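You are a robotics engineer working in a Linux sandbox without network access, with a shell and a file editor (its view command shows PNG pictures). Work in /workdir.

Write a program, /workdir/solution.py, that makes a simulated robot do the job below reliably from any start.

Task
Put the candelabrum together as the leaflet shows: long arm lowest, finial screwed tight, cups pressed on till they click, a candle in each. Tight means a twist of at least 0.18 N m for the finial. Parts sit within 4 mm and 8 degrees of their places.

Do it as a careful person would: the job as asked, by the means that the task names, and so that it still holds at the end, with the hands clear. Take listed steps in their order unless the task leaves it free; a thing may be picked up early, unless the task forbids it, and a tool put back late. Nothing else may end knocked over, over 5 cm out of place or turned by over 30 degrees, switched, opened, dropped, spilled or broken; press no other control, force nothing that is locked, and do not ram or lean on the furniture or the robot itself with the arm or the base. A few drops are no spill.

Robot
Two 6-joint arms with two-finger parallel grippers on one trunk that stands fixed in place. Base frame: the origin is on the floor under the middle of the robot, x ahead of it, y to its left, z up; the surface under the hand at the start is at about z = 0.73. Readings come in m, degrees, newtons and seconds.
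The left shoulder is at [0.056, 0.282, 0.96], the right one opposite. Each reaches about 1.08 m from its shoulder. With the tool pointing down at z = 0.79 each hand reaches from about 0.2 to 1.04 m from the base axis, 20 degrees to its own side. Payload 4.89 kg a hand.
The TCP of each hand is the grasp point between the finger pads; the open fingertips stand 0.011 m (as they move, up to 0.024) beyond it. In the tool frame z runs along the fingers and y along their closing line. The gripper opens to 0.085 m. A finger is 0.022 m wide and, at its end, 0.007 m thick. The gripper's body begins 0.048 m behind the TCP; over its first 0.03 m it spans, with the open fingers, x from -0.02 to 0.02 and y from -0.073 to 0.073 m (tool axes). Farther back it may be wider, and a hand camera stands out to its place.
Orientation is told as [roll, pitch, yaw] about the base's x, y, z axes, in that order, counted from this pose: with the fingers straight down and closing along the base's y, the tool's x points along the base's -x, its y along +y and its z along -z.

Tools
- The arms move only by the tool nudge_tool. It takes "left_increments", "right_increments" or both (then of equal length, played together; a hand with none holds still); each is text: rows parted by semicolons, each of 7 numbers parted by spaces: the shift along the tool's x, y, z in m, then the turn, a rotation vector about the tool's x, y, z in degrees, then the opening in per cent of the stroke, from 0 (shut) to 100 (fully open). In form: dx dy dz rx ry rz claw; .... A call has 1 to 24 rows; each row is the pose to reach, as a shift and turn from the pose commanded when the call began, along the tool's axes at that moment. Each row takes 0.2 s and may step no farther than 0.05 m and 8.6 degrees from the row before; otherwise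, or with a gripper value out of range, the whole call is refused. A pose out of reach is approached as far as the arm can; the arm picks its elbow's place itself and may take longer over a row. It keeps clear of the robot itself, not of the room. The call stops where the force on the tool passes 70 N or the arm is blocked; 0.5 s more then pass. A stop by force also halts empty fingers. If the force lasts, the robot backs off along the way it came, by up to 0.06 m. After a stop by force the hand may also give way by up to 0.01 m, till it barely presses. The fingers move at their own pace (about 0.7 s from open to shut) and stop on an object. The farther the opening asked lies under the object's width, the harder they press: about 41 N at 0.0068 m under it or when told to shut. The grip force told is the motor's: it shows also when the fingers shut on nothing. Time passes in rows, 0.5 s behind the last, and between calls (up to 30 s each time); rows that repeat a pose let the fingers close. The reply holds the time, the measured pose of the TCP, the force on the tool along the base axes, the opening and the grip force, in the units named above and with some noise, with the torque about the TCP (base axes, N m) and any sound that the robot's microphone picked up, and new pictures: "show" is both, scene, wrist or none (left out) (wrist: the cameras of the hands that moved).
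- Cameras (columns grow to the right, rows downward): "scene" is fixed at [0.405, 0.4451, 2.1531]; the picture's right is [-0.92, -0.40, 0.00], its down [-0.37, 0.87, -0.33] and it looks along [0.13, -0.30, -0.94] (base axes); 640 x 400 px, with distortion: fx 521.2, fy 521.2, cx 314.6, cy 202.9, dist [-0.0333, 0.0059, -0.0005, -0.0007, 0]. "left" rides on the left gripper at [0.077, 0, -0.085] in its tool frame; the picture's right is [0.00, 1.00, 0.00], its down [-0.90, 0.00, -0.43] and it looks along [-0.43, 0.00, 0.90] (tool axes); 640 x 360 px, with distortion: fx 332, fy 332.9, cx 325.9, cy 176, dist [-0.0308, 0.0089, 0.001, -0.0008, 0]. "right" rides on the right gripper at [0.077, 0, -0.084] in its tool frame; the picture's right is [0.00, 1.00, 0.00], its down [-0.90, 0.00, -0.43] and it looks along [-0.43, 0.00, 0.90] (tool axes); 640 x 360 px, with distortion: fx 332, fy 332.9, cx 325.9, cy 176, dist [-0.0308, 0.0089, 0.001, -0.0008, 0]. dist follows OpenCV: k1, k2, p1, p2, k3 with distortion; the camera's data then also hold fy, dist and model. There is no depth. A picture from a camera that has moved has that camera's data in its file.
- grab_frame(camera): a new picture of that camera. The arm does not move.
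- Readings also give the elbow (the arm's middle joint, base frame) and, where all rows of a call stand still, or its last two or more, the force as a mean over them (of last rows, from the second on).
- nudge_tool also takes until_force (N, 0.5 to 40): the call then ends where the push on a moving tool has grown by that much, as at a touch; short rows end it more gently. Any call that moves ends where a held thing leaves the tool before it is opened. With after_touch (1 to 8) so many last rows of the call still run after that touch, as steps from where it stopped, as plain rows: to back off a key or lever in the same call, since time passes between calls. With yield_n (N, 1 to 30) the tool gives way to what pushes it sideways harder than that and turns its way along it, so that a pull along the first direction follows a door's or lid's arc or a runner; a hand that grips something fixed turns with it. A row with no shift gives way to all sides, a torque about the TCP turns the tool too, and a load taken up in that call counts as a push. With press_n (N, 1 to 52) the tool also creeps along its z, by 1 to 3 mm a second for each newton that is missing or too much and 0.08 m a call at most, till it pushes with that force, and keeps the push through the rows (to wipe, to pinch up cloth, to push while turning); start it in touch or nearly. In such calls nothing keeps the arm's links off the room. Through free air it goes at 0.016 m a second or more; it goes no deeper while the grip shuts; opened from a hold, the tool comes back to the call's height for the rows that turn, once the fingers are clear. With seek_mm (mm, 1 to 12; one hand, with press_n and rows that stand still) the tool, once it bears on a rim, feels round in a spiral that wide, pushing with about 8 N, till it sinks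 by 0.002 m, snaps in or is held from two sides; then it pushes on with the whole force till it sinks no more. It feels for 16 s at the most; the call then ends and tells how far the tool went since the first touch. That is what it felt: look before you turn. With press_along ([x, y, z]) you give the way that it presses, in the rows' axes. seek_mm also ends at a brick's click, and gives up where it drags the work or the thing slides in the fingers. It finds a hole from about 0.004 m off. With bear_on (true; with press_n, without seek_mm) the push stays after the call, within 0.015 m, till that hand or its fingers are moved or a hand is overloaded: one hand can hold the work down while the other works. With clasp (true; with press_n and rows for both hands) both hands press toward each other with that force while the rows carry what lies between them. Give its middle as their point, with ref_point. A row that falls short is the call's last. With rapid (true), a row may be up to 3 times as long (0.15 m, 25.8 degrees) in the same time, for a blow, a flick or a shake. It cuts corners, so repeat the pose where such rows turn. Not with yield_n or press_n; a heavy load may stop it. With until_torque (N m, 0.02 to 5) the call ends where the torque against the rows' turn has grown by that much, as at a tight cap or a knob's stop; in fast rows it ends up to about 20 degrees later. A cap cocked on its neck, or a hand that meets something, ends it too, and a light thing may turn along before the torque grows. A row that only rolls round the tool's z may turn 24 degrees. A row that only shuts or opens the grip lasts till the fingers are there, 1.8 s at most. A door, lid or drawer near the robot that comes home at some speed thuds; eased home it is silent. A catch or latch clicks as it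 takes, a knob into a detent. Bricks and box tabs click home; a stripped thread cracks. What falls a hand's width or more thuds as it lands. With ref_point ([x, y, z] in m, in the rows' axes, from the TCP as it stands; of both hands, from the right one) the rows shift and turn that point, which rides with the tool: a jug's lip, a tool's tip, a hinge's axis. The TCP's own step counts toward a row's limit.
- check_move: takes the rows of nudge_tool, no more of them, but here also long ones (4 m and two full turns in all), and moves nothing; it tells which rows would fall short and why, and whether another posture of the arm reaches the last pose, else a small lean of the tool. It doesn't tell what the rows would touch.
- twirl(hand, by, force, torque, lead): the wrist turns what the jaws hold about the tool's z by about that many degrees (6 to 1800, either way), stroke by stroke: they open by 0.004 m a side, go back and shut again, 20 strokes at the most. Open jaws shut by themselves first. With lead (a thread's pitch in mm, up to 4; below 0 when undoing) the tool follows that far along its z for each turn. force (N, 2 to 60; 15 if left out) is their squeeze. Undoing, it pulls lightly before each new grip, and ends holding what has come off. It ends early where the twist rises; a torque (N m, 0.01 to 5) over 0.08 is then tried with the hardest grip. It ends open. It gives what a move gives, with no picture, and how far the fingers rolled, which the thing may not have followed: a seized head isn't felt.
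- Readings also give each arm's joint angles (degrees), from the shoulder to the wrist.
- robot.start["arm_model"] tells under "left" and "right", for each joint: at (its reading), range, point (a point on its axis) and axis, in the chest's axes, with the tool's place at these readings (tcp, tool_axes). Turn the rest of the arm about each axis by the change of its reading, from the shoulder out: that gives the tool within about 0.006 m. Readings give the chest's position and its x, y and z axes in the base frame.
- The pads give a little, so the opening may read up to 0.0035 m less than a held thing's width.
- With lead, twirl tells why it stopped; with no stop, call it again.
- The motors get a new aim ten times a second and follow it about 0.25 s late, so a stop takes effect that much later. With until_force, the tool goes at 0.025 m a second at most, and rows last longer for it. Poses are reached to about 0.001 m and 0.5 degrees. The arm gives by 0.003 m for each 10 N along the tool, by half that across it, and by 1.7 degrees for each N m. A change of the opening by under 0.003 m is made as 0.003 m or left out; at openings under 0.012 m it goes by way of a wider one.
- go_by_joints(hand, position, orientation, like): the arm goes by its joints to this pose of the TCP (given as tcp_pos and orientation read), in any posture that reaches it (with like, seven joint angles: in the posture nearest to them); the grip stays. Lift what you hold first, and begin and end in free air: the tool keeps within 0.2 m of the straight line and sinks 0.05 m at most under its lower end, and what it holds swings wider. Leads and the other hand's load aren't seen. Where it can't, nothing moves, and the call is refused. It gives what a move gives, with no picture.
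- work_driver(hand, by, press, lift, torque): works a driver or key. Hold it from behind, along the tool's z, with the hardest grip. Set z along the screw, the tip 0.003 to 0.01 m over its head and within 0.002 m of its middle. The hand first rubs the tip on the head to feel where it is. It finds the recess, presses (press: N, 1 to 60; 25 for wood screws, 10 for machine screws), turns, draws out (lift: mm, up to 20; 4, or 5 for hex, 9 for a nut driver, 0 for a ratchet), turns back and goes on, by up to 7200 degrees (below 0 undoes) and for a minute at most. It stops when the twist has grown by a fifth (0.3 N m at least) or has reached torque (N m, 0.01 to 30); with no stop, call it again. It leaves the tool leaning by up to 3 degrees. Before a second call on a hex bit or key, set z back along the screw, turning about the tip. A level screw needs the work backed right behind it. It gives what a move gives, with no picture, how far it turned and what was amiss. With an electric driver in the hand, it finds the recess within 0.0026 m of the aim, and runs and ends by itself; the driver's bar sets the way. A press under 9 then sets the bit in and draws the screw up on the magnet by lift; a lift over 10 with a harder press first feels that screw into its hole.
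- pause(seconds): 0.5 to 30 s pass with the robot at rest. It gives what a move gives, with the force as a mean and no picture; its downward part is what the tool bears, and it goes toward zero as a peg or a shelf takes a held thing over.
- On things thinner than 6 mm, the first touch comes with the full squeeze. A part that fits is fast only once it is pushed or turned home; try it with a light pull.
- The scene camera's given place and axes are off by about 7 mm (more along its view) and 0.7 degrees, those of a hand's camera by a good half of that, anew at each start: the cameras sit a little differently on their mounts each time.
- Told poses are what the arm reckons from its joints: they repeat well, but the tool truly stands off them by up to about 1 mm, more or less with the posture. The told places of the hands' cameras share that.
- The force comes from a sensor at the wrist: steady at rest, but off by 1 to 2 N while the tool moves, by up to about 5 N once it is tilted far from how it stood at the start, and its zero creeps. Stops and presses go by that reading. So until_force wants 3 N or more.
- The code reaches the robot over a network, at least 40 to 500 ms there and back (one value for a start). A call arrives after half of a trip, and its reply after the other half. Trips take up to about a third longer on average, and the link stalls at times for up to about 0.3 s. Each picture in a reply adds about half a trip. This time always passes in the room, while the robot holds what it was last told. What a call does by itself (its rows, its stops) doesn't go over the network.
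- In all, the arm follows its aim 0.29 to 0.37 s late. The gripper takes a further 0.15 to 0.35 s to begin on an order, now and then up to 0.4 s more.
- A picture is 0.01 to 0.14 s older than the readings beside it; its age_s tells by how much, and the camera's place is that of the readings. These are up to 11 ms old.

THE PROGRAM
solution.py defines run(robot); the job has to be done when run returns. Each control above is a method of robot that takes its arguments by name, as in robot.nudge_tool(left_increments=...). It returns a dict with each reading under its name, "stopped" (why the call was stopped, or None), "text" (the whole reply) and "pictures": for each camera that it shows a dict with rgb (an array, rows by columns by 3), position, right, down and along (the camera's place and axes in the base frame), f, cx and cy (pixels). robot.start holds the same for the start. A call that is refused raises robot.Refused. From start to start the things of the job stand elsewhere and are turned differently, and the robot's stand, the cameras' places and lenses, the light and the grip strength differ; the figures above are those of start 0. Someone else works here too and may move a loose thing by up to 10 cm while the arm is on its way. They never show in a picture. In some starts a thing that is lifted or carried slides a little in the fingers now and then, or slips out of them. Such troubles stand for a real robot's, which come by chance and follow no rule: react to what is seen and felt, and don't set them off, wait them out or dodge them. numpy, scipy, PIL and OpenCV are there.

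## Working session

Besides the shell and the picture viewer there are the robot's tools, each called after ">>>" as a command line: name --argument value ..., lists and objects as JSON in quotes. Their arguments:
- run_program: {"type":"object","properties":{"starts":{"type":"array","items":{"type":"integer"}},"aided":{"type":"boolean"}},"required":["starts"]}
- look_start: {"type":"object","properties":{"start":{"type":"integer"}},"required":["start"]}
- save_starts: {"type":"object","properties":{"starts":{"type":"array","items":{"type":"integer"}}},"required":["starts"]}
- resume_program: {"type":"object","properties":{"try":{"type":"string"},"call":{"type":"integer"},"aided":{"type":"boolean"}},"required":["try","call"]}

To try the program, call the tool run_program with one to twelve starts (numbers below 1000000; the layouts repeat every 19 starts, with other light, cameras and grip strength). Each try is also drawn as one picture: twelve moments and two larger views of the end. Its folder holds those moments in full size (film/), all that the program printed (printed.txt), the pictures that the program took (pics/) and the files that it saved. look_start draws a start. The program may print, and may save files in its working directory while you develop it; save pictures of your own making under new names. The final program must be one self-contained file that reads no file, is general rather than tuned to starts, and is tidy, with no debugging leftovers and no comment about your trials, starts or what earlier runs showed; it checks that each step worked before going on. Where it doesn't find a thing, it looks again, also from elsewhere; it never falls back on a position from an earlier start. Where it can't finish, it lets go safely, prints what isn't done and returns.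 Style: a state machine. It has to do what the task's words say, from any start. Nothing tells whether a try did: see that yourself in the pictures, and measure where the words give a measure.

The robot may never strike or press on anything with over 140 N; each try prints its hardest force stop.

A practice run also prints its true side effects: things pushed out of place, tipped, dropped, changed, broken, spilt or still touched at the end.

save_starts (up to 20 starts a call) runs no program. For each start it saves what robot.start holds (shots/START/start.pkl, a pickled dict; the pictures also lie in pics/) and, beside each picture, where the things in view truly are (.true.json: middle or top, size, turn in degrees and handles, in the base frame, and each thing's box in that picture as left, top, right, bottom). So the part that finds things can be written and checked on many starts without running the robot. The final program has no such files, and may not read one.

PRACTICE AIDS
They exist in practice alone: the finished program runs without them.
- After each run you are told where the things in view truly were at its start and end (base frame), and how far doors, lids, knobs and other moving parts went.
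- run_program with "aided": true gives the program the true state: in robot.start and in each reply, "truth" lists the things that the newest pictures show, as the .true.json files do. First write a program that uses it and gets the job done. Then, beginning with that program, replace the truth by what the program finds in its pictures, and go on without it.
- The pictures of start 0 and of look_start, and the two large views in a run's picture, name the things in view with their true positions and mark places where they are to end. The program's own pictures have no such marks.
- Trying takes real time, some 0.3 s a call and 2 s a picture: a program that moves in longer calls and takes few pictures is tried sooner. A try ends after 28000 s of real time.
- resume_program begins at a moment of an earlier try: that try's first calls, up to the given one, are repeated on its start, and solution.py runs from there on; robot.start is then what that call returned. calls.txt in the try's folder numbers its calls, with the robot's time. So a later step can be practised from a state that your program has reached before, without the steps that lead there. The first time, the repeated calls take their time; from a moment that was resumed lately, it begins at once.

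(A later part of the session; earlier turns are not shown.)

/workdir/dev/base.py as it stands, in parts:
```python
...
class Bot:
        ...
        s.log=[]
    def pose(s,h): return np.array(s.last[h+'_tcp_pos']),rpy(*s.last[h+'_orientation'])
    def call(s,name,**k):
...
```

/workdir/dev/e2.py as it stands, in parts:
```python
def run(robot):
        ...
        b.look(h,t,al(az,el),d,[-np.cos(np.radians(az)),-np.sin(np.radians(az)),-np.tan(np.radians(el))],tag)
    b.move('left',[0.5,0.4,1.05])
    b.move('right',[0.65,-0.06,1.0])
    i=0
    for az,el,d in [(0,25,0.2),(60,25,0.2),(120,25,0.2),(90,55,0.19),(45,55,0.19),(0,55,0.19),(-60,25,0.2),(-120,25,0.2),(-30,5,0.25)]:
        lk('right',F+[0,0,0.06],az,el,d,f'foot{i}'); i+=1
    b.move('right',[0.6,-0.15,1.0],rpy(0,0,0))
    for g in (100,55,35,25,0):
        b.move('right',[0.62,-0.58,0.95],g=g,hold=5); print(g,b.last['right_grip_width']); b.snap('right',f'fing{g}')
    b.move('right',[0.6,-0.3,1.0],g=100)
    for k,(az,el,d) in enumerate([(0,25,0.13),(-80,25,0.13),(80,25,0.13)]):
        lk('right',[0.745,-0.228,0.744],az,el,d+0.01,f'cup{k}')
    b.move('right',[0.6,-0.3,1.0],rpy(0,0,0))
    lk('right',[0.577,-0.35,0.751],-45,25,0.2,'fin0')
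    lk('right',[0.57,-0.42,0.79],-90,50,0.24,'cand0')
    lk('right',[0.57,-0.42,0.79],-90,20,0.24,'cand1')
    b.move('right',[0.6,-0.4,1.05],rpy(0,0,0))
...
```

>>> run_program --starts '[3]'

```text
start 3: the program ran to its end; ended at 120 s after 73 calls; force stops 0; side effects: none; picture: runs/004_start3/film.png
truly, at the start (base frame, m): candelabrum foot middle [0.65, -0.061, 0.785], turned -105.0 degrees; long arm middle [0.64, 0.194, 0.761], turned -91.0 degrees; short arm middle [0.565, 0.195, 0.766], turned -91.0 degrees; drip pan middle [0.482, 0.295, 0.751], turned -91.0 degrees; dinner candle middle [0.485, -0.42, 0.788], turned -90.0 degrees; drip pan middle [0.481, 0.229, 0.751], turned -91.0 degrees; dinner candle middle [0.542, -0.42, 0.788], turned -90.0 degrees; drip pan middle [0.48, 0.163, 0.751], turned -91.0 degrees; dinner candle middle [0.599, -0.42, 0.788], turned -90.0 degrees; drip pan middle [0.479, 0.097, 0.751], turned -91.0 degrees; dinner candle middle [0.656, -0.42, 0.788], turned -90.0 degrees; finial middle [0.577, -0.35, 0.751], turned -43.0 degrees; candle cup middle [0.465, -0.295, 0.752], turned 178.0 degrees; candle cup middle [0.501, -0.244, 0.752], turned 9.0 degrees; candle cup middle [0.745, -0.228, 0.744], turned -7.0 degrees; candle cup middle [0.792, -0.321, 0.744], turned -119.0 degrees
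truly, at the end (base frame, m): candelabrum foot middle [0.65, -0.061, 0.785], turned -105.0 degrees; long arm middle [0.64, 0.194, 0.761], turned -91.0 degrees; short arm middle [0.565, 0.195, 0.766], turned -91.0 degrees; drip pan middle [0.482, 0.295, 0.751], turned -91.0 degrees; dinner candle middle [0.485, -0.42, 0.788], turned -90.0 degrees; drip pan middle [0.481, 0.229, 0.751], turned -91.0 degrees; dinner candle middle [0.542, -0.42, 0.788], turned -90.0 degrees; drip pan middle [0.48, 0.163, 0.751], turned -91.0 degrees; dinner candle middle [0.599, -0.42, 0.788], turned -90.0 degrees; drip pan middle [0.479, 0.097, 0.751], turned -91.0 degrees; dinner candle middle [0.656, -0.42, 0.788], turned -90.0 degrees; finial middle [0.577, -0.35, 0.751], turned -43.0 degrees; candle cup middle [0.465, -0.295, 0.752], turned 178.0 degrees; candle cup middle [0.501, -0.244, 0.752], turned 9.0 degrees; candle cup middle [0.745, -0.228, 0.744], turned -7.0 degrees; candle cup middle [0.792, -0.321, 0.744], turned -119.0 degrees
, 0.1] [26.3, 28.6, 0.0, 112.3, 167.5, 102.5, 23.2]
foot6 [ 0.646 -0.054  0.886] [ 0.6452 -0.0542  0.8853] [0.2, 0.7, -60.1] [20.6, 33.2, 0.0, 85.6, 118.8, 89.2, 80.7]
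foot7 [ 0.654 -0.054  0.886] [ 0.6542 -0.0531  0.8859] [0.0, 0.7, -119.9] [20.5, 33.9, 0.0, 84.3, 118.8, 89.6, 140.4]
foot8 [ 0.668 -0.071  0.932] [ 0.6681 -0.0715  0.9326] [0.0, 20.4, -29.9] [13.9, 38.0, 0.0, 68.2, 91.1, 76.0, 41.9]
100 0.0852
55 0.0473
35 0.0304
25 0.0213
0 0.0
cup0 [ 0.762 -0.228  0.785] [ 0.7616 -0.2271  0.7846] [0.2, 0.6, -0.1] [4.7, 45.2, 0.0, 81.1, 125.6, 89.8, 4.8]
cup1 [ 0.748 -0.245  0.785] [ 0.7481 -0.2447  0.7853] [0.2, 0.6, -80.2] [3.2, 43.0, 0.0, 85.5, 128.6, 89.4, 83.4]
cup2 [ 0.748 -0.211  0.785] [ 0.748  -0.2112  0.7856] [0.2, 0.6, 80.2] [6.3, 44.1, 0.0, 83.0, 126.8, 90.5, -73.9]
fin0 [ 0.571 -0.344  0.847] [ 0.571  -0.3444  0.847 ] [-0.1, 0.6, -44.9] [-6.8, 16.9, 0.0, 118.0, 134.3, 89.7, 38.1]
cand0 [ 0.57  -0.341  0.899] [ 0.5702 -0.3414  0.898 ] [0.3, -24.8, -89.9] [5.1, 16.2, 0.0, 112.9, 127.1, 114.7, 95.4]
cand1 [ 0.57  -0.406  0.923] [ 0.5695 -0.4061  0.9244] [0.0, 5.5, -89.9] [-16.3, 8.5, 0.0, 114.4, 121.3, 84.8, 73.6]
lfoot9 [ 0.642 -0.061  0.886] [ 0.6423 -0.0613  0.8862] [-0.1, 0.5, 0.0] [29.2, 41.6, 0.0, 70.7, 111.9, 89.7, 29.2]
lfoot10 [ 0.65  -0.053  0.886] [ 0.6503 -0.0524  0.8855] [-0.3, 0.5, -90.0] [28.6, 41.8, 0.0, 70.4, 111.8, 90.3, -61.4]
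lfoot11 [ 0.65  -0.069  0.886] [ 0.6498 -0.0695  0.8855] [-0.2, 0.3, 90.0] [29.6, 42.8, 0.0, 68.9, 112.0, 89.8, 119.6]
lfoot12 [ 0.65  -0.014  0.863] [ 0.6499 -0.0139  0.8624] [0.2, -29.7, -90.2] [16.5, 36.2, 0.0, 92.8, 138.2, 61.6, -71.3]
arm0 [0.592 0.195 0.856] [0.591  0.1958 0.8556] [0.0, 0.5, -0.4] [9.4, 22.7, 0.0, 107.6, 129.8, 89.9, 9.0]
arm1 [0.541 0.195 0.836] [0.5413 0.195  0.8358] [0.3, -32.3, -0.1] [14.0, 22.8, 0.0, 135.3, 189.5, 97.7, 11.9]
arm2 [0.579 0.22  0.85 ] [0.5786 0.2199 0.8497] [0.1, -14.5, -49.8] [2.4, 18.0, 0.0, 121.3, 149.3, 79.5, -46.5]
arm3 [0.579 0.17  0.85 ] [0.5793 0.1703 0.8499] [0.0, -14.3, 49.9] [17.8, 23.5, 0.0, 111.1, 140.0, 103.2, 67.1]
arm4 [0.633 0.195 0.87 ] [0.6321 0.1949 0.8708] [-0.1, 25.7, 0.2] [7.5, 37.0, 0.0, 78.2, 89.8, 86.6, 7.0]
pan0 [0.497 0.13  0.791] [0.497  0.1304 0.7907] [0.3, 0.2, -0.1] [18.8, 24.2, 0.0, 119.1, 143.1, 90.2, 18.7]
pan1 [0.446 0.13  0.81 ] [0.4473 0.1306 0.8091] [-0.2, -32.1, -0.1] [27.9, 24.9, 0.0, 140.7, 194.7, 104.2, 24.0]
pan2 [0.48  0.155 0.814] [0.4798 0.1548 0.8147] [0.4, -24.7, -90.0] [4.1, 17.3, 0.0, 131.6, 151.3, 65.4, -85.3]
```

```bash
cd /workdir; cat > crop.py <<'E'
import sys,cv2,numpy as np
def crops(items,out,cols=3):
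    # items: (file,cx,cy,w,h,scale)
    ims=[]
    for f,cx,cy,w,h,s in items:
        im=cv2.imread(f) if isinstance(f,str) else f
        im=cv2.getRectSubPix(im,(w,h),(int(cx)+(w%2-1)*.5,int(cy)+(h%2-1)*.5))
        ims.append(cv2.resize(im,None,fx=s,fy=s,interpolation=cv2.INTER_CUBIC))
    tile(ims,out,cols)
def tile(ims,out,cols=3):
    W=max(i.shape[1] for i in ims);H=max(i.shape[0] for i in ims)
    M=np.zeros((H*((len(ims)+cols-1)//cols),W*min(cols,len(ims)),3),np.uint8)
    for k,i in enumerate(ims): M[k//cols*H:k//cols*H+i.shape[0],k%cols*W:k%cols*W+i.shape[1]]=i
    cv2.imwrite(out,M)
E
python3 -c "
from crop import *
R='runs/004_start3/snap_'
crops([(R+n+'.png',326,190,150,200,3) for n in 'foot3 foot4 foot5 foot1 cup0 cup1 cup2 fin0'.split()],'v/a.png',4)
crops([(R+n+'.png',320,180,640,360,1) for n in 'fing100 fing35 fing0 cand0 arm1 arm2 pan1 pan2'.split()],'v/b.png',2)
"
```

```text
(no output)
```

View /workdir/v/a.png

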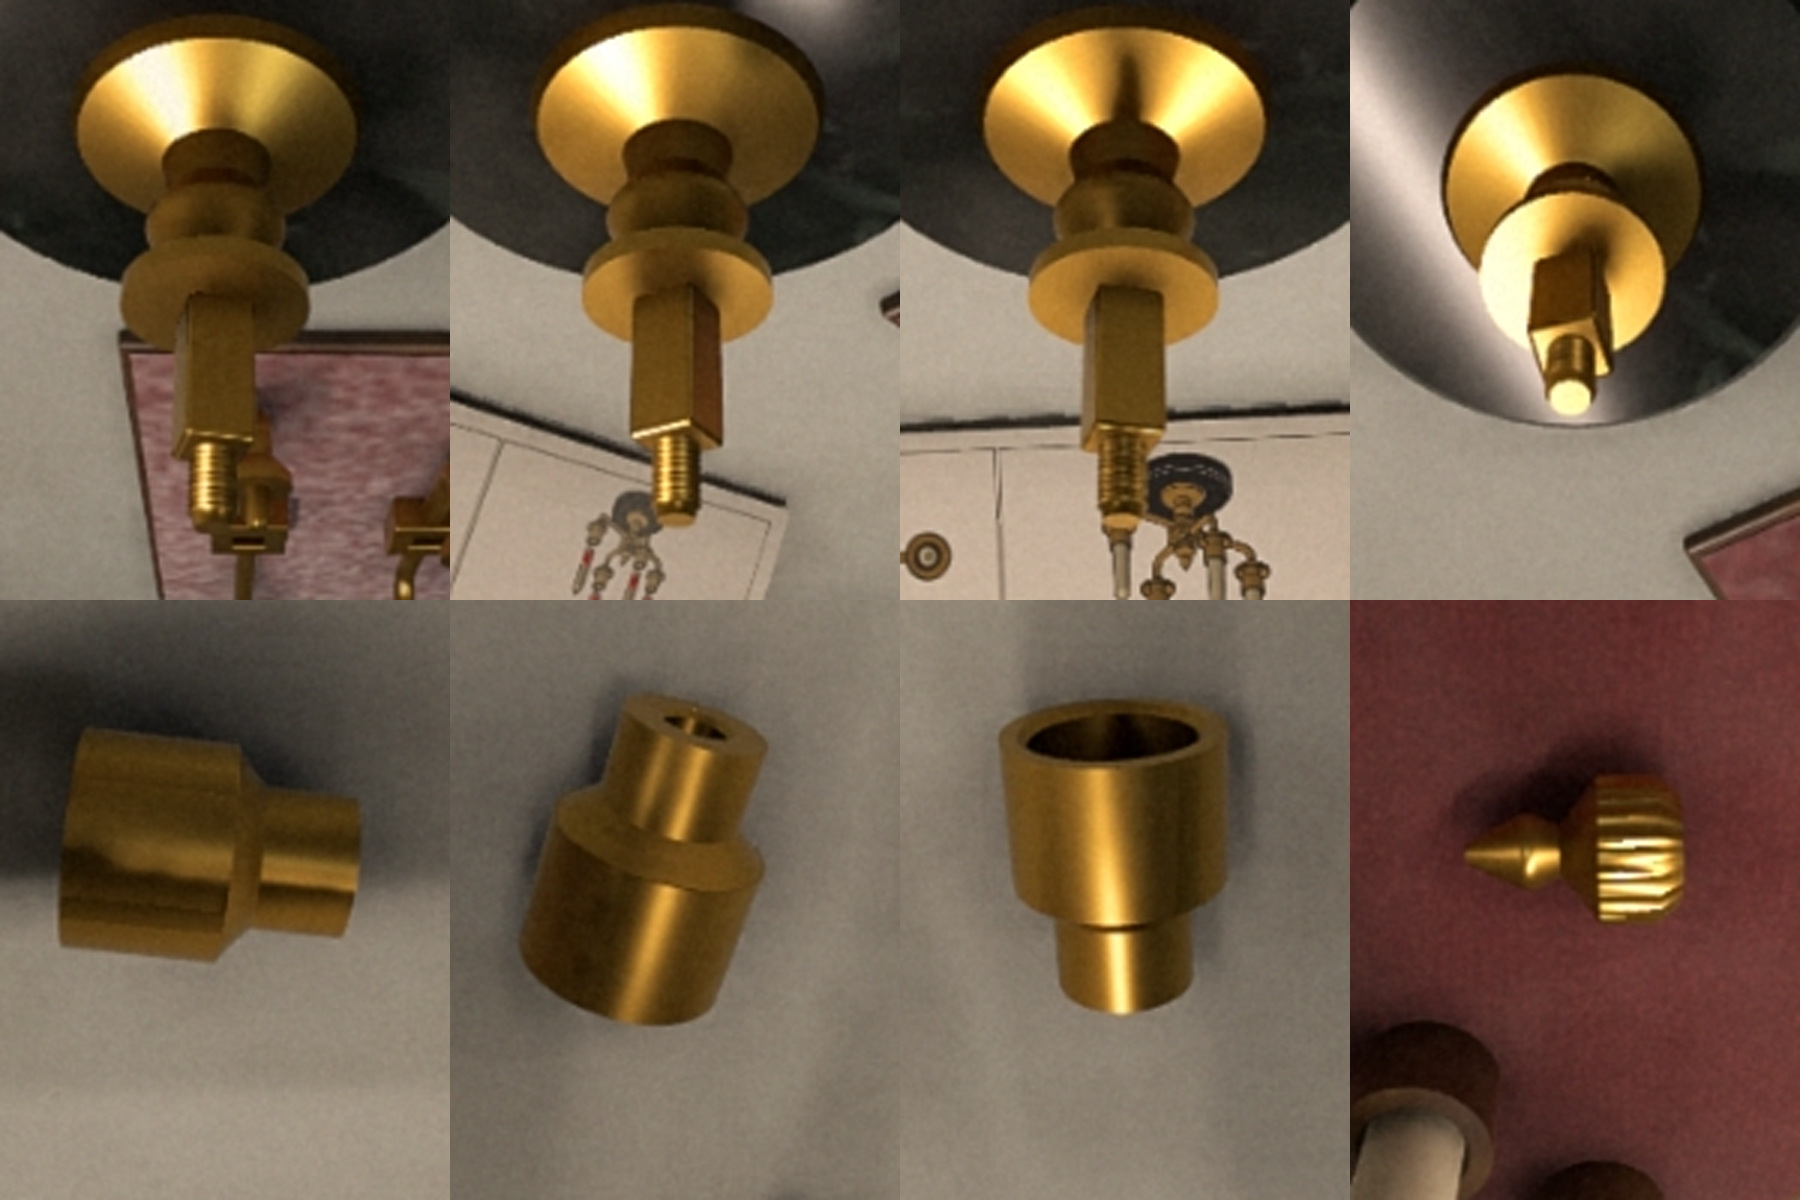

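View /workdir/v/b.png

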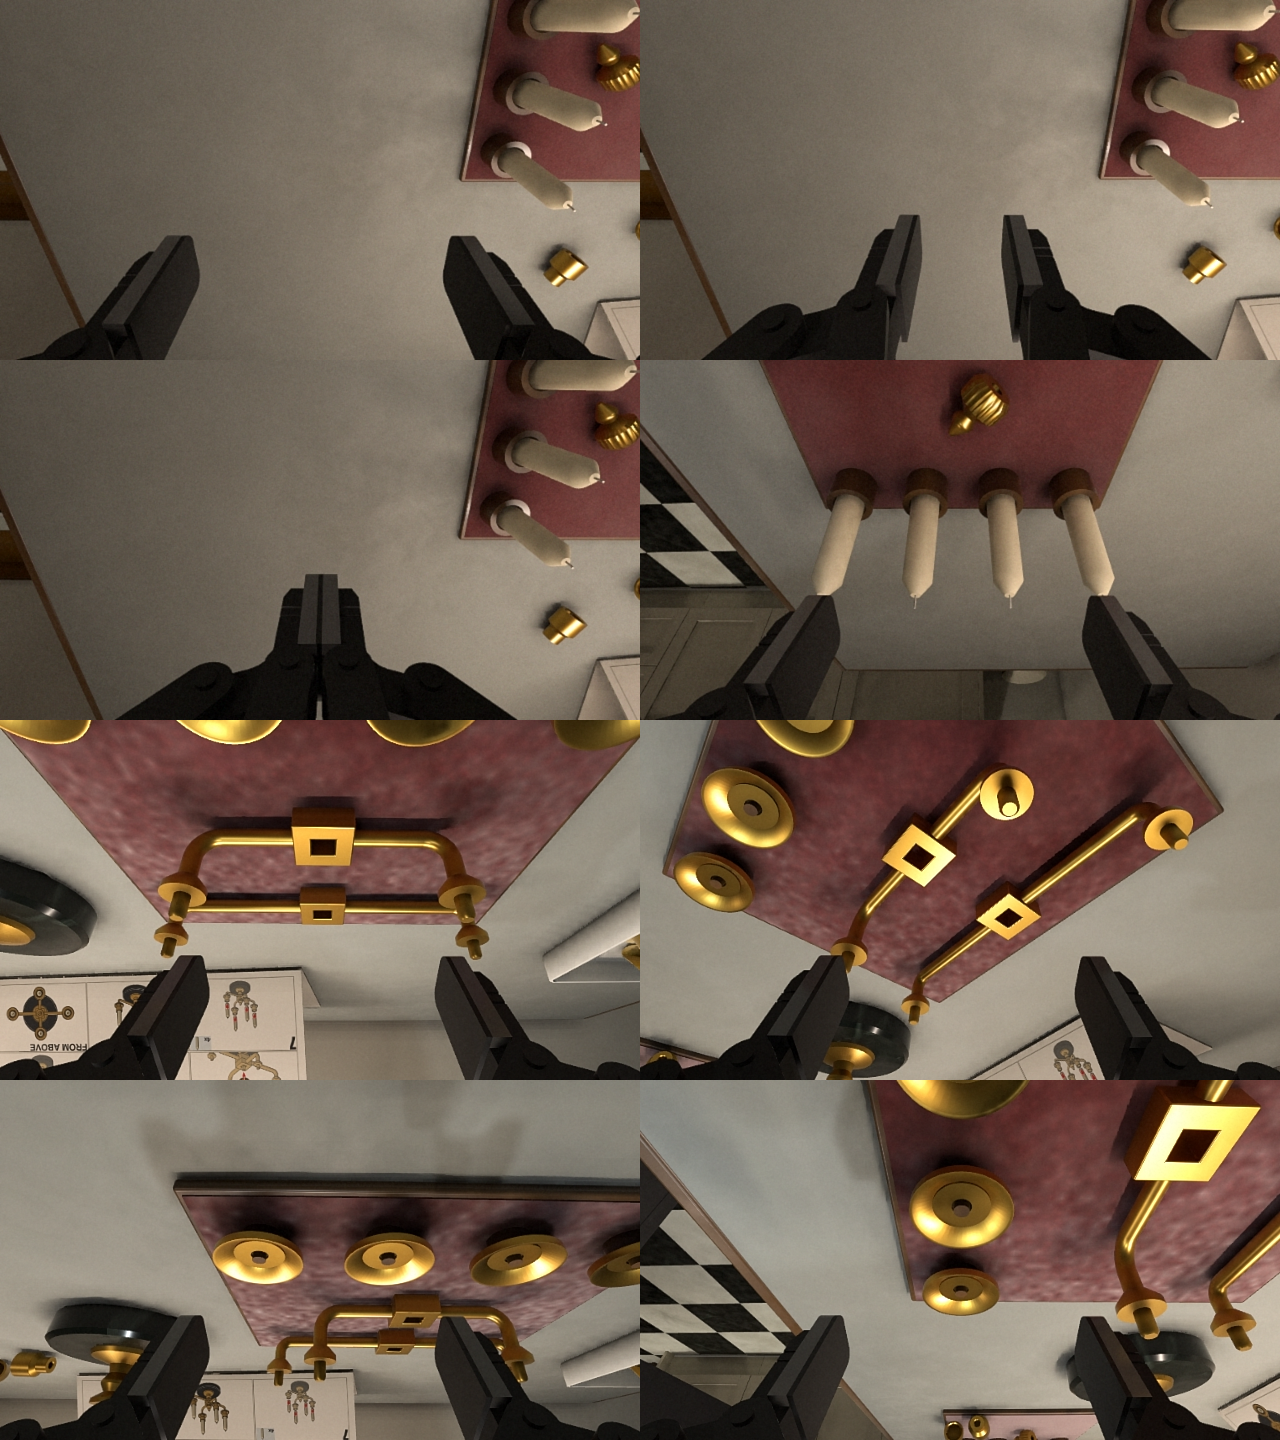

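```bash
cd /workdir; cat > t1.py <<'E'
from crop import *
def gold(im):
    f=cv2.GaussianBlur(im.astype(np.float32),(0,0),0.7)
    b,g,r=cv2.split(f)
    s=f.reshape(-1,3)[::7]; mx=s.max(1); mn=s.min(1)
    grey=s[(mx>60)&(mx<230)&(mx-mn<0.3*mx)]
    w=np.median(grey/grey[:,1:2],axis=0)
    b=b/w[0]; r=r/w[2]
    y=(g-b)/(g+b+8)
    return y,w
ims=[]
for f in ['runs/004_start3/snap_arm1.png','runs/004_start3/snap_cand0.png','runs/004_start3/snap_pan2.png','shots/4/pics/000_left.png','shots/8/pics/000_right.png','shots/17/pics/000_left.png']:
    im=cv2.imread(f); y,w=gold(im); print(w)
    ims+=[cv2.applyColorMap(np.clip((y+0.1)*255/0.8,0,255).astype(np.uint8),cv2.COLORMAP_TURBO)]
tile(ims,'v/a.png',2)
E
python3 t1.py
```

```text
[0.8934581 1.        1.0600569]
[0.8746441 1.        1.0838101]
[0.909485  1.        1.0377328]
[0.8727327 1.        1.0558951]
[0.86477125 1.         1.0637722 ]
[0.90768814 1.         1.050739  ]
```

View /workdir/v/a.png

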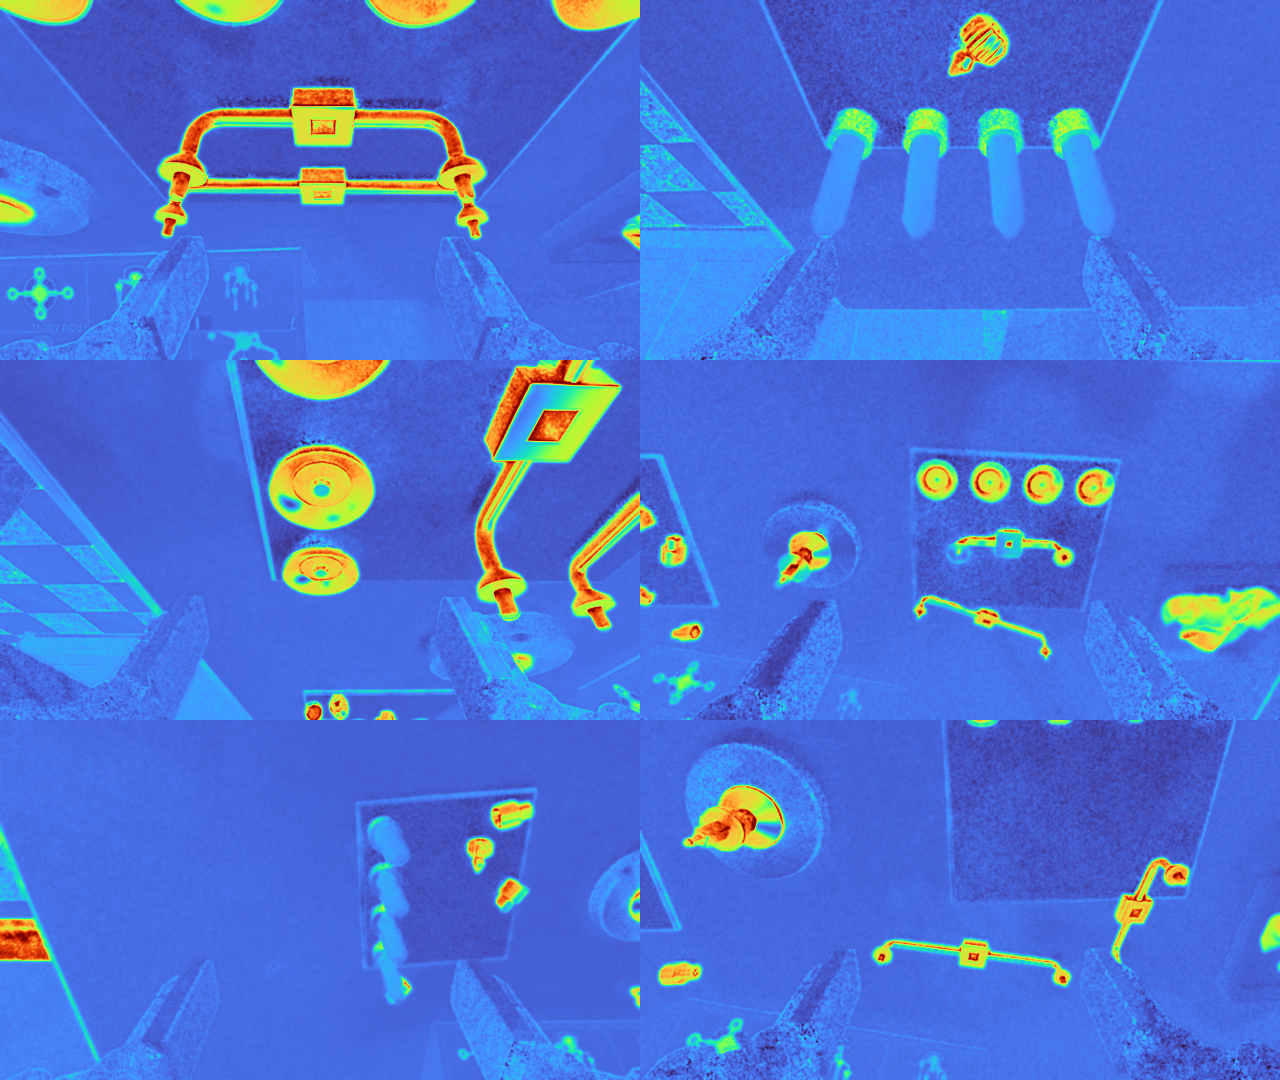

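```bash
cd /workdir; cat > dev/p1_geom.py <<'E'
import math

import cv2
import numpy as np
from scipy.spatial.transform import Rotation

MM = 0.001
EX, EY, EZ = np.eye(3)
POINTING_DOWN = np.diag([-1.0, 1.0, -1.0])


# ---------------------------------------------------------------- geometry

def norm(v):
    return float(np.linalg.norm(v))


def unit(v):
    v = np.asarray(v, float)
    return v / max(norm(v), 1e-12)


def flat(v):
    return np.array([v[0], v[1], 0.0])


def wrap(angle, period=360.0):
    return (angle + period / 2) % period - period / 2


def heading(v):
    return math.degrees(math.atan2(v[1], v[0]))


def toward(angle):
    return np.array([math.cos(math.radians(angle)), math.sin(math.radians(angle)), 0.0])


def angle_between(a, b):
    return math.degrees(math.acos(np.clip(unit(a) @ unit(b), -1, 1)))


def turn(axis, angle):
    return cv2.Rodrigues(unit(axis) * math.radians(angle))[0]


def shortest_turn(a, b):
    """The smallest rotation that takes direction a to direction b."""
    axis = np.cross(a, b)
    if norm(axis) < 1e-9:
        axis = axes_along(a)[:, 0]
    return turn(axis, angle_between(a, b))


def axes_along(z, x=None):
    """Right-handed axes with the given z and an x as near to the given one as can be."""
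    z = unit(z)
    if x is None:
        x = EX if abs(z[0]) < 0.8 else EY
    x = unit(x - z * (z @ x))
    return np.column_stack([x, np.cross(z, x), z])


class Pose:
    """A rigid transform: axes R and origin p."""

    def __init__(self, R=None, p=(0, 0, 0)):
        self.R = np.eye(3) if R is None else np.array(R, float)
        self.p = np.array(p, float)

    def __matmul__(self, other):
        return Pose(self.R @ other.R, self.R @ other.p + self.p)

    def __call__(self, points):
        return np.asarray(points, float) @ self.R.T + self.p

    def inverse(self):
        return Pose(self.R.T, -self.R.T @ self.p)

    def shifted(self, by):
        return Pose(self.R, self.p + by)

    def turned(self, R, about):
        return Pose(R @ self.R, R @ (self.p - about) + about)

    def stepped(self, step):
        """Moved by a shift and a rotation vector, both in its own axes."""
        return self @ Pose(cv2.Rodrigues(np.array(step[3:], float))[0], step[:3])

    def step_to(self, other):
        d = self.inverse() @ other
        return np.r_[d.p, Rotation.from_matrix(d.R).as_rotvec()]

    x = property(lambda self: self.R[:, 0])
    y = property(lambda self: self.R[:, 1])
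    z = property(lambda self: self.R[:, 2])


class Shape:
    """A part as a union of cone frusta and boxes, with the edges that can show in a picture.

    It is built in millimetres and kept in metres."""

    def __init__(self, colour="brass", spacing=1.0):
        self.colour, self.spacing = colour, spacing * MM
        self.cones, self.boxes = [], []
        self.edges, self.limbs = [], []

    def ring(self, centre, radius, axis=EZ, crease=True):
        n = max(12, round(2 * math.pi * radius * MM / self.spacing))
        t = np.arange(n) * 2 * math.pi / n
        u, v, _ = axes_along(axis).T
        radial = np.outer(np.cos(t), u) + np.outer(np.sin(t), v)
        points = (np.array(centre) + radius * radial) * MM
        self.edges.append(np.c_[points, np.cross(unit(axis), radial), np.full(n, crease)])
        return self

    def line(self, a, b):
        a, b = np.array(a) * MM, np.array(b) * MM
        n = max(2, round(norm(b - a) / self.spacing + 0.01))
        points = a + np.outer((np.arange(n) + 0.5) / n, b - a)
        self.edges.append(np.c_[points, np.tile(unit(b - a), (n, 1)), np.ones(n)])
        return self

    def square(self, half_x, half_y, z, centre=(0, 0)):
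        corners = [(centre[0] + i * half_x, centre[1] + j * half_y, z)
                   for i, j in ((1, 1), (-1, 1), (-1, -1), (1, -1))]
        for k in range(4):
            self.line(corners[k - 1], corners[k])
        return self

    def cone(self, a, b, r0, r1):
        a, b = np.array(a) * MM, np.array(b) * MM
        length = norm(b - a)
        n = max(1, round(length / self.spacing + 0.01))
        self.limbs.append(np.c_[np.full(n, len(self.cones)), (np.arange(n) + 0.5) / n * length])
        self.cones.append(np.r_[a, unit(b - a), length, r0 * MM, (r1 - r0) * MM / length])
        return self

    def lathe(self, profile, x=0.0, creases=()):
        """A turned solid from (radius, height) pairs; creases lists the pairs that show as edges."""
        for (r0, z0), (r1, z1) in zip(profile, profile[1:]):
            if z1 > z0:
                self.cone((x, 0, z0), (x, 0, z1), r0, r1)
        for k, (r, z) in enumerate(profile):
            self.ring((x, 0, z), r, crease=k in creases)
        return self

    def tube(self, path, radius):
        for a, b in zip(path, path[1:]):
            self.cone(a, b, radius, radius)
        return self

    def box(self, low, high):
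        low, high = np.array(low, float), np.array(high, float)
        self.boxes.append(np.array([low, high]) * MM)
        half, centre = (high - low) / 2, (high + low) / 2
        self.square(half[0], half[1], low[2], centre).square(half[0], half[1], high[2], centre)
        for x in (low[0], high[0]):
            for y in (low[1], high[1]):
                self.line((x, y, low[2]), (x, y, high[2]))
        return self

    def done(self):
        self.cones = np.array(self.cones).reshape(-1, 9)
        self.edges = np.vstack(self.edges)
        self.limbs = np.vstack(self.limbs) if self.limbs else np.zeros((0, 2))
        self.hull = self.edges[:, :3]
        self.middle = (self.hull.min(0) + self.hull.max(0)) / 2
        self.reach = float(np.linalg.norm(self.hull - self.middle, axis=1).max())
        return self

    def entry(self, eye, rays):
        """How far along each unit ray from the eye the shape begins; inf where it misses."""
        nearest = np.full(len(rays), np.inf)
        with np.errstate(all="ignore"):
            if len(self.cones):
                base, axis = self.cones[:, :3], self.cones[:, 3:6]
                length, r0, slope = self.cones[:, 6:].T
                o = eye - base
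                oz, dz = (o * axis).sum(1), rays @ axis.T
                ra, rb = r0 + slope * oz, slope * dz
                a = 1 - dz * dz - rb * rb
                b = rays @ o.T - oz * dz - ra * rb
                c = (o * o).sum(1) - oz * oz - ra * ra
                ends = -oz / dz, (length - oz) / dz
                t0, t1 = np.minimum(*ends), np.maximum(*ends)
                wall = (-b - np.sqrt(b * b - a * c)) / a
                t = np.where((a * t0 + 2 * b) * t0 + c <= 0, t0,
                             np.where((wall >= t0) & (wall <= t1), wall, np.inf))
                nearest = np.where(t > 0, t, np.inf).min(1)
            for low, high in self.boxes:
                ends = (low - eye) / rays, (high - eye) / rays
                t0, t1 = np.minimum(*ends).max(1), np.maximum(*ends).min(1)
                nearest = np.minimum(nearest, np.where((t0 <= t1) & (t0 > 0), t0, np.inf))
        return nearest

    def edges_from(self, eye):
        """Rows of point, tangent and crease flag: the fixed edges and the cones' limbs."""
        if not len(self.limbs):
            return self.edges
        cone, s = self.cones[self.limbs[:, 0].astype(int)], self.limbs[:, 1:]
        base, axis, r0, slope = cone[:, :3], cone[:, 3:6], cone[:, 7:8], cone[:, 8:9]
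        o = eye - base
        oz = (o * axis).sum(1, keepdims=True)
        u = o - oz * axis
        rho = np.linalg.norm(u, axis=1, keepdims=True) + 1e-9
        u /= rho
        cos = np.clip((r0 + slope * oz) / rho, -1, 1)
        rows = [self.edges]
        for side in (-1, 1):
            radial = cos * u + side * np.sqrt(1 - cos * cos) * np.cross(axis, u)
            rows.append(np.c_[base + s * axis + (r0 + slope * s) * radial, axis + slope * radial,
                              np.zeros(len(s))])
        return np.vstack(rows)
E
cat > dev/p2_view.py <<'E'


# ---------------------------------------------------------------- pictures

class View:
    """One picture with its camera. The mount is the correction to the camera's told place."""

    def __init__(self, picture, mount=None):
        axes = np.column_stack([picture[k] for k in ("right", "down", "along")])
        u, _, vt = np.linalg.svd(axes)
        self.told = Pose(u @ vt, picture["position"])
        self.set_mount(mount or Pose())
        self.focal = np.array([picture["f"], picture.get("fy", picture["f"])], float)
        self.centre = np.array([picture["cx"], picture["cy"]], float)
        self.dist = np.array(picture.get("dist", np.zeros(5)), float)
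        self.rgb = cv2.GaussianBlur(np.asarray(picture["rgb"], np.float32), (0, 0), 0.6)
        self.height, self.width = self.rgb.shape[:2]
        self.covered = np.zeros((self.height, self.width), np.float32)
        self.classify()

    def set_mount(self, mount):
        self.camera = self.told @ mount
        self.eye = self.camera.p

    def classify(self):
        """Maps from 0 to 1 of how much each pixel looks like each material."""
        some = self.rgb.reshape(-1, 3)[::11]
        top, low = some.max(1), some.min(1)
        grey = some[(top > 50) & (top < 230) & (top - low < 0.3 * top)]
        if len(grey) < 50:
            grey = np.full((1, 3), 120.0)
        white = np.median(grey / grey[:, 1:2], axis=0)
        level = float(np.median(grey[:, 1]))
        r, g, b = cv2.split((self.rgb / white).astype(np.float32))
        self.yellow = (g - b) / (g + b + 8)
        self.red = (r - g) / (r + g + 8)
        self.light = g / level
        glare = ramp(self.rgb[..., :2].min(2), 215, 245)
        self.maps = {"brass": np.maximum(ramp(self.yellow, 0.10, 0.36), glare),
                     "black": 1 - ramp(self.light, 0.25, 0.85)}

    def project(self, points):
        return self.project_local((np.asarray(points, float) - self.eye) @ self.camera.R)

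    def project_local(self, q):
        xy = q[..., :2] / np.maximum(q[..., 2:], 1e-3)
        return self.distort(np.clip(xy, -1.6, 1.6)) * self.focal + self.centre

    def distort(self, xy):
        k1, k2, p1, p2, k3 = self.dist
        x, y = xy[..., 0], xy[..., 1]
        r2 = x * x + y * y
        gain = 1 + r2 * (k1 + r2 * (k2 + r2 * k3))
        return np.stack([x * gain + 2 * p1 * x * y + p2 * (r2 + 2 * x * x),
                         y * gain + 2 * p2 * x * y + p1 * (r2 + 2 * y * y)], -1)

    def rays(self, pixels):
        target = (np.asarray(pixels, float) - self.centre) / self.focal
        xy = target.copy()
        for _ in range(4):
            xy += target - self.distort(xy)
        d = np.concatenate([xy, np.ones(xy.shape[:-1] + (1,))], -1) @ self.camera.R.T
        return d / np.linalg.norm(d, axis=-1, keepdims=True)

    def at_height(self, pixels, z):
        d = self.rays(pixels)
        return self.eye + d * ((z - self.eye[2]) / np.minimum(d[..., 2:], -0.02))

    def shows(self, pixels, margin=2):
        inside = ((pixels >= margin) & (pixels <= np.array([self.width, self.height]) - 1 - margin)).all(-1)
        return inside & (sample(self.covered, pixels) < 0.01)


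def ramp(values, low, high):
    return np.clip((values - low) / (high - low), 0, 1).astype(np.float32)


def sample(image, pixels):
    """Bilinear samples of an image at an array of (column, row) pairs."""
    pixels = np.asarray(pixels, np.float32)
    count = pixels.size // 2
    grid = np.zeros((count // 1024 + 1, 1024, 2), np.float32)
    grid.reshape(-1, 2)[:count] = pixels.reshape(-1, 2)
    out = cv2.remap(image, grid, None, cv2.INTER_LINEAR, borderMode=cv2.BORDER_REPLICATE)
    return out.reshape((-1,) + image.shape[2:])[:count].reshape(pixels.shape[:-1] + image.shape[2:])


class Contour:
    """The edge points of a shape that a view shows, with their pixels and outward normals."""

    def __init__(self, shape, pose, view, creases=True, stride=1, blockers=()):
        eye = pose.inverse()(view.eye)
        rows = shape.edges_from(eye)
        index = np.arange(0, len(rows), stride)
        points, tangents, crease = rows[index, :3], rows[index, 3:6], rows[index, 6] > 0
        sight = points - eye
        depth = np.linalg.norm(sight, axis=1, keepdims=True)
        sight /= depth
        across = np.cross(sight, tangents)
        size = np.linalg.norm(across, axis=1, keepdims=True)
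        across /= size + 1e-9
        near = shape.entry(eye, sight + across * 4e-4)
        far = shape.entry(eye, sight - across * 4e-4)
        outline = np.isfinite(near) != np.isfinite(far)
        across[np.isfinite(near)] *= -1
        keep = outline | (crease & creases & (np.maximum(near, far) > depth[:, 0] - 0.4 * MM))
        keep &= size[:, 0] > 0.2
        for other, other_pose in blockers:
            keep &= other.entry(other_pose.inverse()(view.eye), sight @ (pose.R.T @ other_pose.R)) > depth[:, 0]
        pixels = view.project(pose(points))
        self.total = int((keep & outline).sum())
        keep &= view.shows(pixels)
        self.index, self.points, self.pixels = index[keep], points[keep], pixels[keep]
        self.outline = outline[keep]
        normals = view.project(pose(self.points + across[keep] * 1e-4)) - self.pixels
        self.normals = normals / (np.linalg.norm(normals, axis=1, keepdims=True) + 1e-12)

    def measure(self, view, colour, span):
        """How far along each normal the picture's edge lies (pixels), and how much to trust it."""
        steps = np.arange(-span - 2.5, span + 2.6, 0.5)
        line = self.pixels[:, None] + steps[:, None] * self.normals[:, None]
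        rgb = sample(view.rgb, line)
        slope = np.linalg.norm(rgb[:, 6:-4] - rgb[:, 4:-6], axis=2)
        strength = slope / (slope + 12)
        if colour:
            kind = sample(view.maps[colour], line)
            drop = np.clip((kind[:, 2:-8] - kind[:, 10:] + kind[:, :-10] - kind[:, 9:-1]) / 2, 0, 1)
            strength = np.where(self.outline[:, None], strength * drop, strength * 0.6)
        offsets = steps[5:-5]
        peak = np.zeros_like(slope, bool)
        peak[:, 1:-1] = (slope[:, 1:-1] >= slope[:, :-2]) & (slope[:, 1:-1] > slope[:, 2:])
        score = strength * peak * np.exp(-0.5 * (offsets / span) ** 2)
        rows, best = np.arange(len(score)), np.clip(score.argmax(1), 1, len(offsets) - 2)
        a, b, c = (slope[rows, best + k] for k in (-1, 0, 1))
        found = offsets[best] + np.clip(0.25 * (c - a) / np.maximum(2 * b - a - c, 1e-6), -0.25, 0.25)
        trust = (strength * peak)[rows, best]
        trust *= view.shows(self.pixels + found[:, None] * self.normals)
        return found, np.where(trust > 0.08, trust, 0)
E
cat > vt.py <<'E'
# offline helpers
import pickle,glob,os,sys,json
for f in sorted(glob.glob('/workdir/dev/p[1-4]_*.py')): exec(open(f).read())
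from crop import tile
def rpy(r,p,y): return Rotation.from_euler('xyz',[r,p,y],degrees=True).as_matrix()@POINTING_DOWN
def snap(run,tag,hand,mount=None):
    p,truth,last=pickle.load(open(glob.glob(f'/workdir/runs/{run:03d}_*/snap_{tag}.pkl')[0],'rb'))
    v=View(p,mount); v.raw=p['rgb']; v.hand=hand; v.tool=Pose(rpy(*last[hand+'_orientation']),last[hand+'_tcp_pos']); v.opening=last[hand+'_grip_width']; v.truth=truth
    return v
def overlay(v,items,scale=4,pad=15,box=None,size=None):
    cs=[Contour(s,p,v) for s,p in items]
    P=np.vstack([c.pixels for c in cs])
    if box is None:
        if len(P)==0: return np.zeros((10,10,3),np.uint8)
        lo=np.maximum(P.min(0)-pad,0).astype(int); hi=np.minimum(P.max(0)+pad,[v.width,v.height]).astype(int)
    else: lo,hi=np.array(box[:2]),np.array(box[2:])
    if size: scale=size/max(hi-lo)
    raw=getattr(v,'raw',np.clip(v.rgb,0,255).astype(np.uint8))
    im=cv2.resize(np.ascontiguousarray(raw[lo[1]:hi[1],lo[0]:hi[0],::-1]),None,fx=scale,fy=scale,interpolation=cv2.INTER_CUBIC)
    for c in cs:
        for p,o in zip(c.pixels,c.outline):
            q=((p-lo+0.5)*scale-0.5)*16
            cv2.circle(im,(int(q[0]),int(q[1])),14,(0,255,0) if o else (255,255,0),-1,cv2.LINE_AA,4)
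    return im
def bundle(build,dims,free,poses,obs,mounts,fit_mounts=(),spans=(6,4,3,2,2,1.5,1.5),posefree=None,verbose=True):
    """build(dims)->dict name->Shape ; obs: list of (view,shapename,posekey); posefree: key->list of dof"""
    dims=dict(dims); poses=dict(poses); mounts=dict(mounts)
    for span in spans:
        S=build(dims); SP=[build({**dims,k:dims[k]+1e-3}) for k in free]
        cols={}; n=len(free)
        for k in poses:
            d=posefree[k]; cols[k]=(n,d); n+=len(d)
        for h in fit_mounts: cols[h]=(n,range(6)); n+=6
        Js=[];rs=[];ws=[]
        for v,sn,pk in obs:
            v.set_mount(mounts[v.hand]); s=S[sn]; P=poses[pk]
            c=Contour(s,P,v); 
            if len(c.pixels)<3: continue
            f,w=c.measure(v,s.colour,span); J=np.zeros((len(f),n)); eye=P.inverse()(v.eye)
            d=lambda px:((px-c.pixels)*c.normals).sum(1)
            for i,sp in enumerate(SP):
                E=sp[sn].edges_from(eye)
                if len(E)==len(s.edges_from(eye)): J[:,i]=d(v.project(P(E[c.index,:3])))/1e-3
            o,dof=cols[pk]
            for i,k in enumerate(dof): J[:,o+i]=d(v.project(P.stepped(np.eye(6)[k]*1e-6)(c.points)))/1e-3
            if v.hand in fit_mounts:
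                o,dof=cols[v.hand]
                for k in range(6):
                    v.set_mount(mounts[v.hand].stepped(np.eye(6)[k]*1e-6)); J[:,o+k]=d(v.project(P(c.points)))/1e-3
                v.set_mount(mounts[v.hand])
            Js.append(J);rs.append(f);ws.append(w)
        J=np.vstack(Js);r=np.concatenate(rs);w=np.concatenate(ws);x=np.zeros(n)
        for it in range(6):
            e=r-J@x; W=w/(1+(e/(span/(2 if it<2 else 4)))**2)
            lam=np.full(n,1e-3); lam[:len(free)]=0.5
            x=np.linalg.solve(J.T@(J*W[:,None])+np.diag(lam),J.T@(W*r))
        for i,k in enumerate(free): dims[k]+=x[i]
        for k in poses:
            o,dof=cols[k]; st=np.zeros(6); st[list(dof)]=x[o:o+len(dof)]*1e-3; poses[k]=poses[k].stepped(st)
        for h in fit_mounts: o,_=cols[h]; mounts[h]=mounts[h].stepped(x[o:o+6]*1e-3)
    if verbose:
        print('med res',np.median(abs(e[w>0])).round(3),'n',(w>0).sum(),len(w)); print({k:round(float(x),2) for k,x in dims.items()})
        for k,p in poses.items(): print(k,p.p.round(4),'yaw %.1f'%heading(p.x),'z',p.z.round(3))
        for h in fit_mounts: s=Pose().step_to(mounts[h]); print(h,(s[:3]*1e3).round(2),np.degrees(s[3:]).round(3))
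    for v,_,_ in obs: v.set_mount(mounts[v.hand])
    return dims,poses,mounts
E
cat > t2.py <<'E'
from vt import *
V=[snap(4,f'foot{i}','right') for i in range(9)]+[snap(4,f'lfoot{i}','left') for i in range(9,13)]
def build(d):
    disc=Shape('black',2).lathe([(d['R'],d['z0']),(d['R'],d['z1']),(d['R2'],d['z2'])]).done()
    st=Shape().lathe([(d['rb'],d['zb0']),(d['rb'],d['zb1']),(d['rn'],d['zn'])],creases=(1,)).lathe([(d['rf'],d['zf0']),(d['rf'],d['zf1'])],creases=(1,)).cone((0,0,30),(0,0,62),9,9)
    st.box((-d['h'],-d['h'],d['zf1']),(d['h'],d['h'],d['zs'])).lathe([(d['rs'],d['zs']),(d['rs'],d['zt']-1),(d['rs']-.8,d['zt'])],creases=(2,)).done()
    return {'disc':disc,'stem':st}
d=dict(R=66,z0=1,z1=18,R2=62,z2=22,rb=27,zb0=22,zb1=25,rn=10,zn=33,rf=17,zf0=62,zf1=66,h=7,zs=98,rs=4,zt=110)
P={'f':Pose(turn(EZ,-105),[0.65,-0.061,0.73])}
M={'left':Pose(),'right':Pose()}
for v in V:
    v.covered[230:,:205]=1; v.covered[230:,430:]=1
d,P,M=bundle(build,d,[],P,[(v,'disc','f') for v in V],M,('left','right'),spans=(14,10,6,4,3),posefree={'f':[0,1]})
d,P,M=bundle(build,d,['z1'],P,[(v,'disc','f') for v in V],M,('left','right'),spans=(4,3,2),posefree={'f':[0,1]})
S=build(d)
tile([overlay(v,[(S['disc'],P['f']),(S['stem'],P['f'])],size=600) for v in [V[i] for i in (0,2,3,5,8,12)]],'v/a.png',3)
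pickle.dump((d,[(p.R,p.p) for p in (P['f'],M['left'],M['right'])]),open('cal4.pkl','wb'))
E
python3 t2.py
```

```text
med res 0.432 n 2786 3021
{'R': 66.0, 'z0': 1.0, 'z1': 18.0, 'R2': 62.0, 'z2': 22.0, 'rb': 27.0, 'zb0': 22.0, 'zb1': 25.0, 'rn': 10.0, 'zn': 33.0, 'rf': 17.0, 'zf0': 62.0, 'zf1': 66.0, 'h': 7.0, 'zs': 98.0, 'rs': 4.0, 'zt': 110.0}
f [ 0.6503 -0.0599  0.73  ] yaw -105.0 z [0. 0. 1.]
left [ 1.23 -7.48  1.18] [-1.755 -0.029 -0.563]
right [ 1.81 -7.05 10.06] [-1.678 -0.027 -0.031]
med res 0.364 n 2761 3137
{'R': 66.0, 'z0': 1.0, 'z1': 16.16, 'R2': 62.0, 'z2': 22.0, 'rb': 27.0, 'zb0': 22.0, 'zb1': 25.0, 'rn': 10.0, 'zn': 33.0, 'rf': 17.0, 'zf0': 62.0, 'zf1': 66.0, 'h': 7.0, 'zs': 98.0, 'rs': 4.0, 'zt': 110.0}
f [ 0.6502 -0.0599  0.73  ] yaw -105.0 z [0. 0. 1.]
left [ 0.41 -8.19  2.89] [-1.759  0.171 -0.714]
right [ 2.08 -8.33 11.81] [-1.831 -0.09  -0.   ]
```

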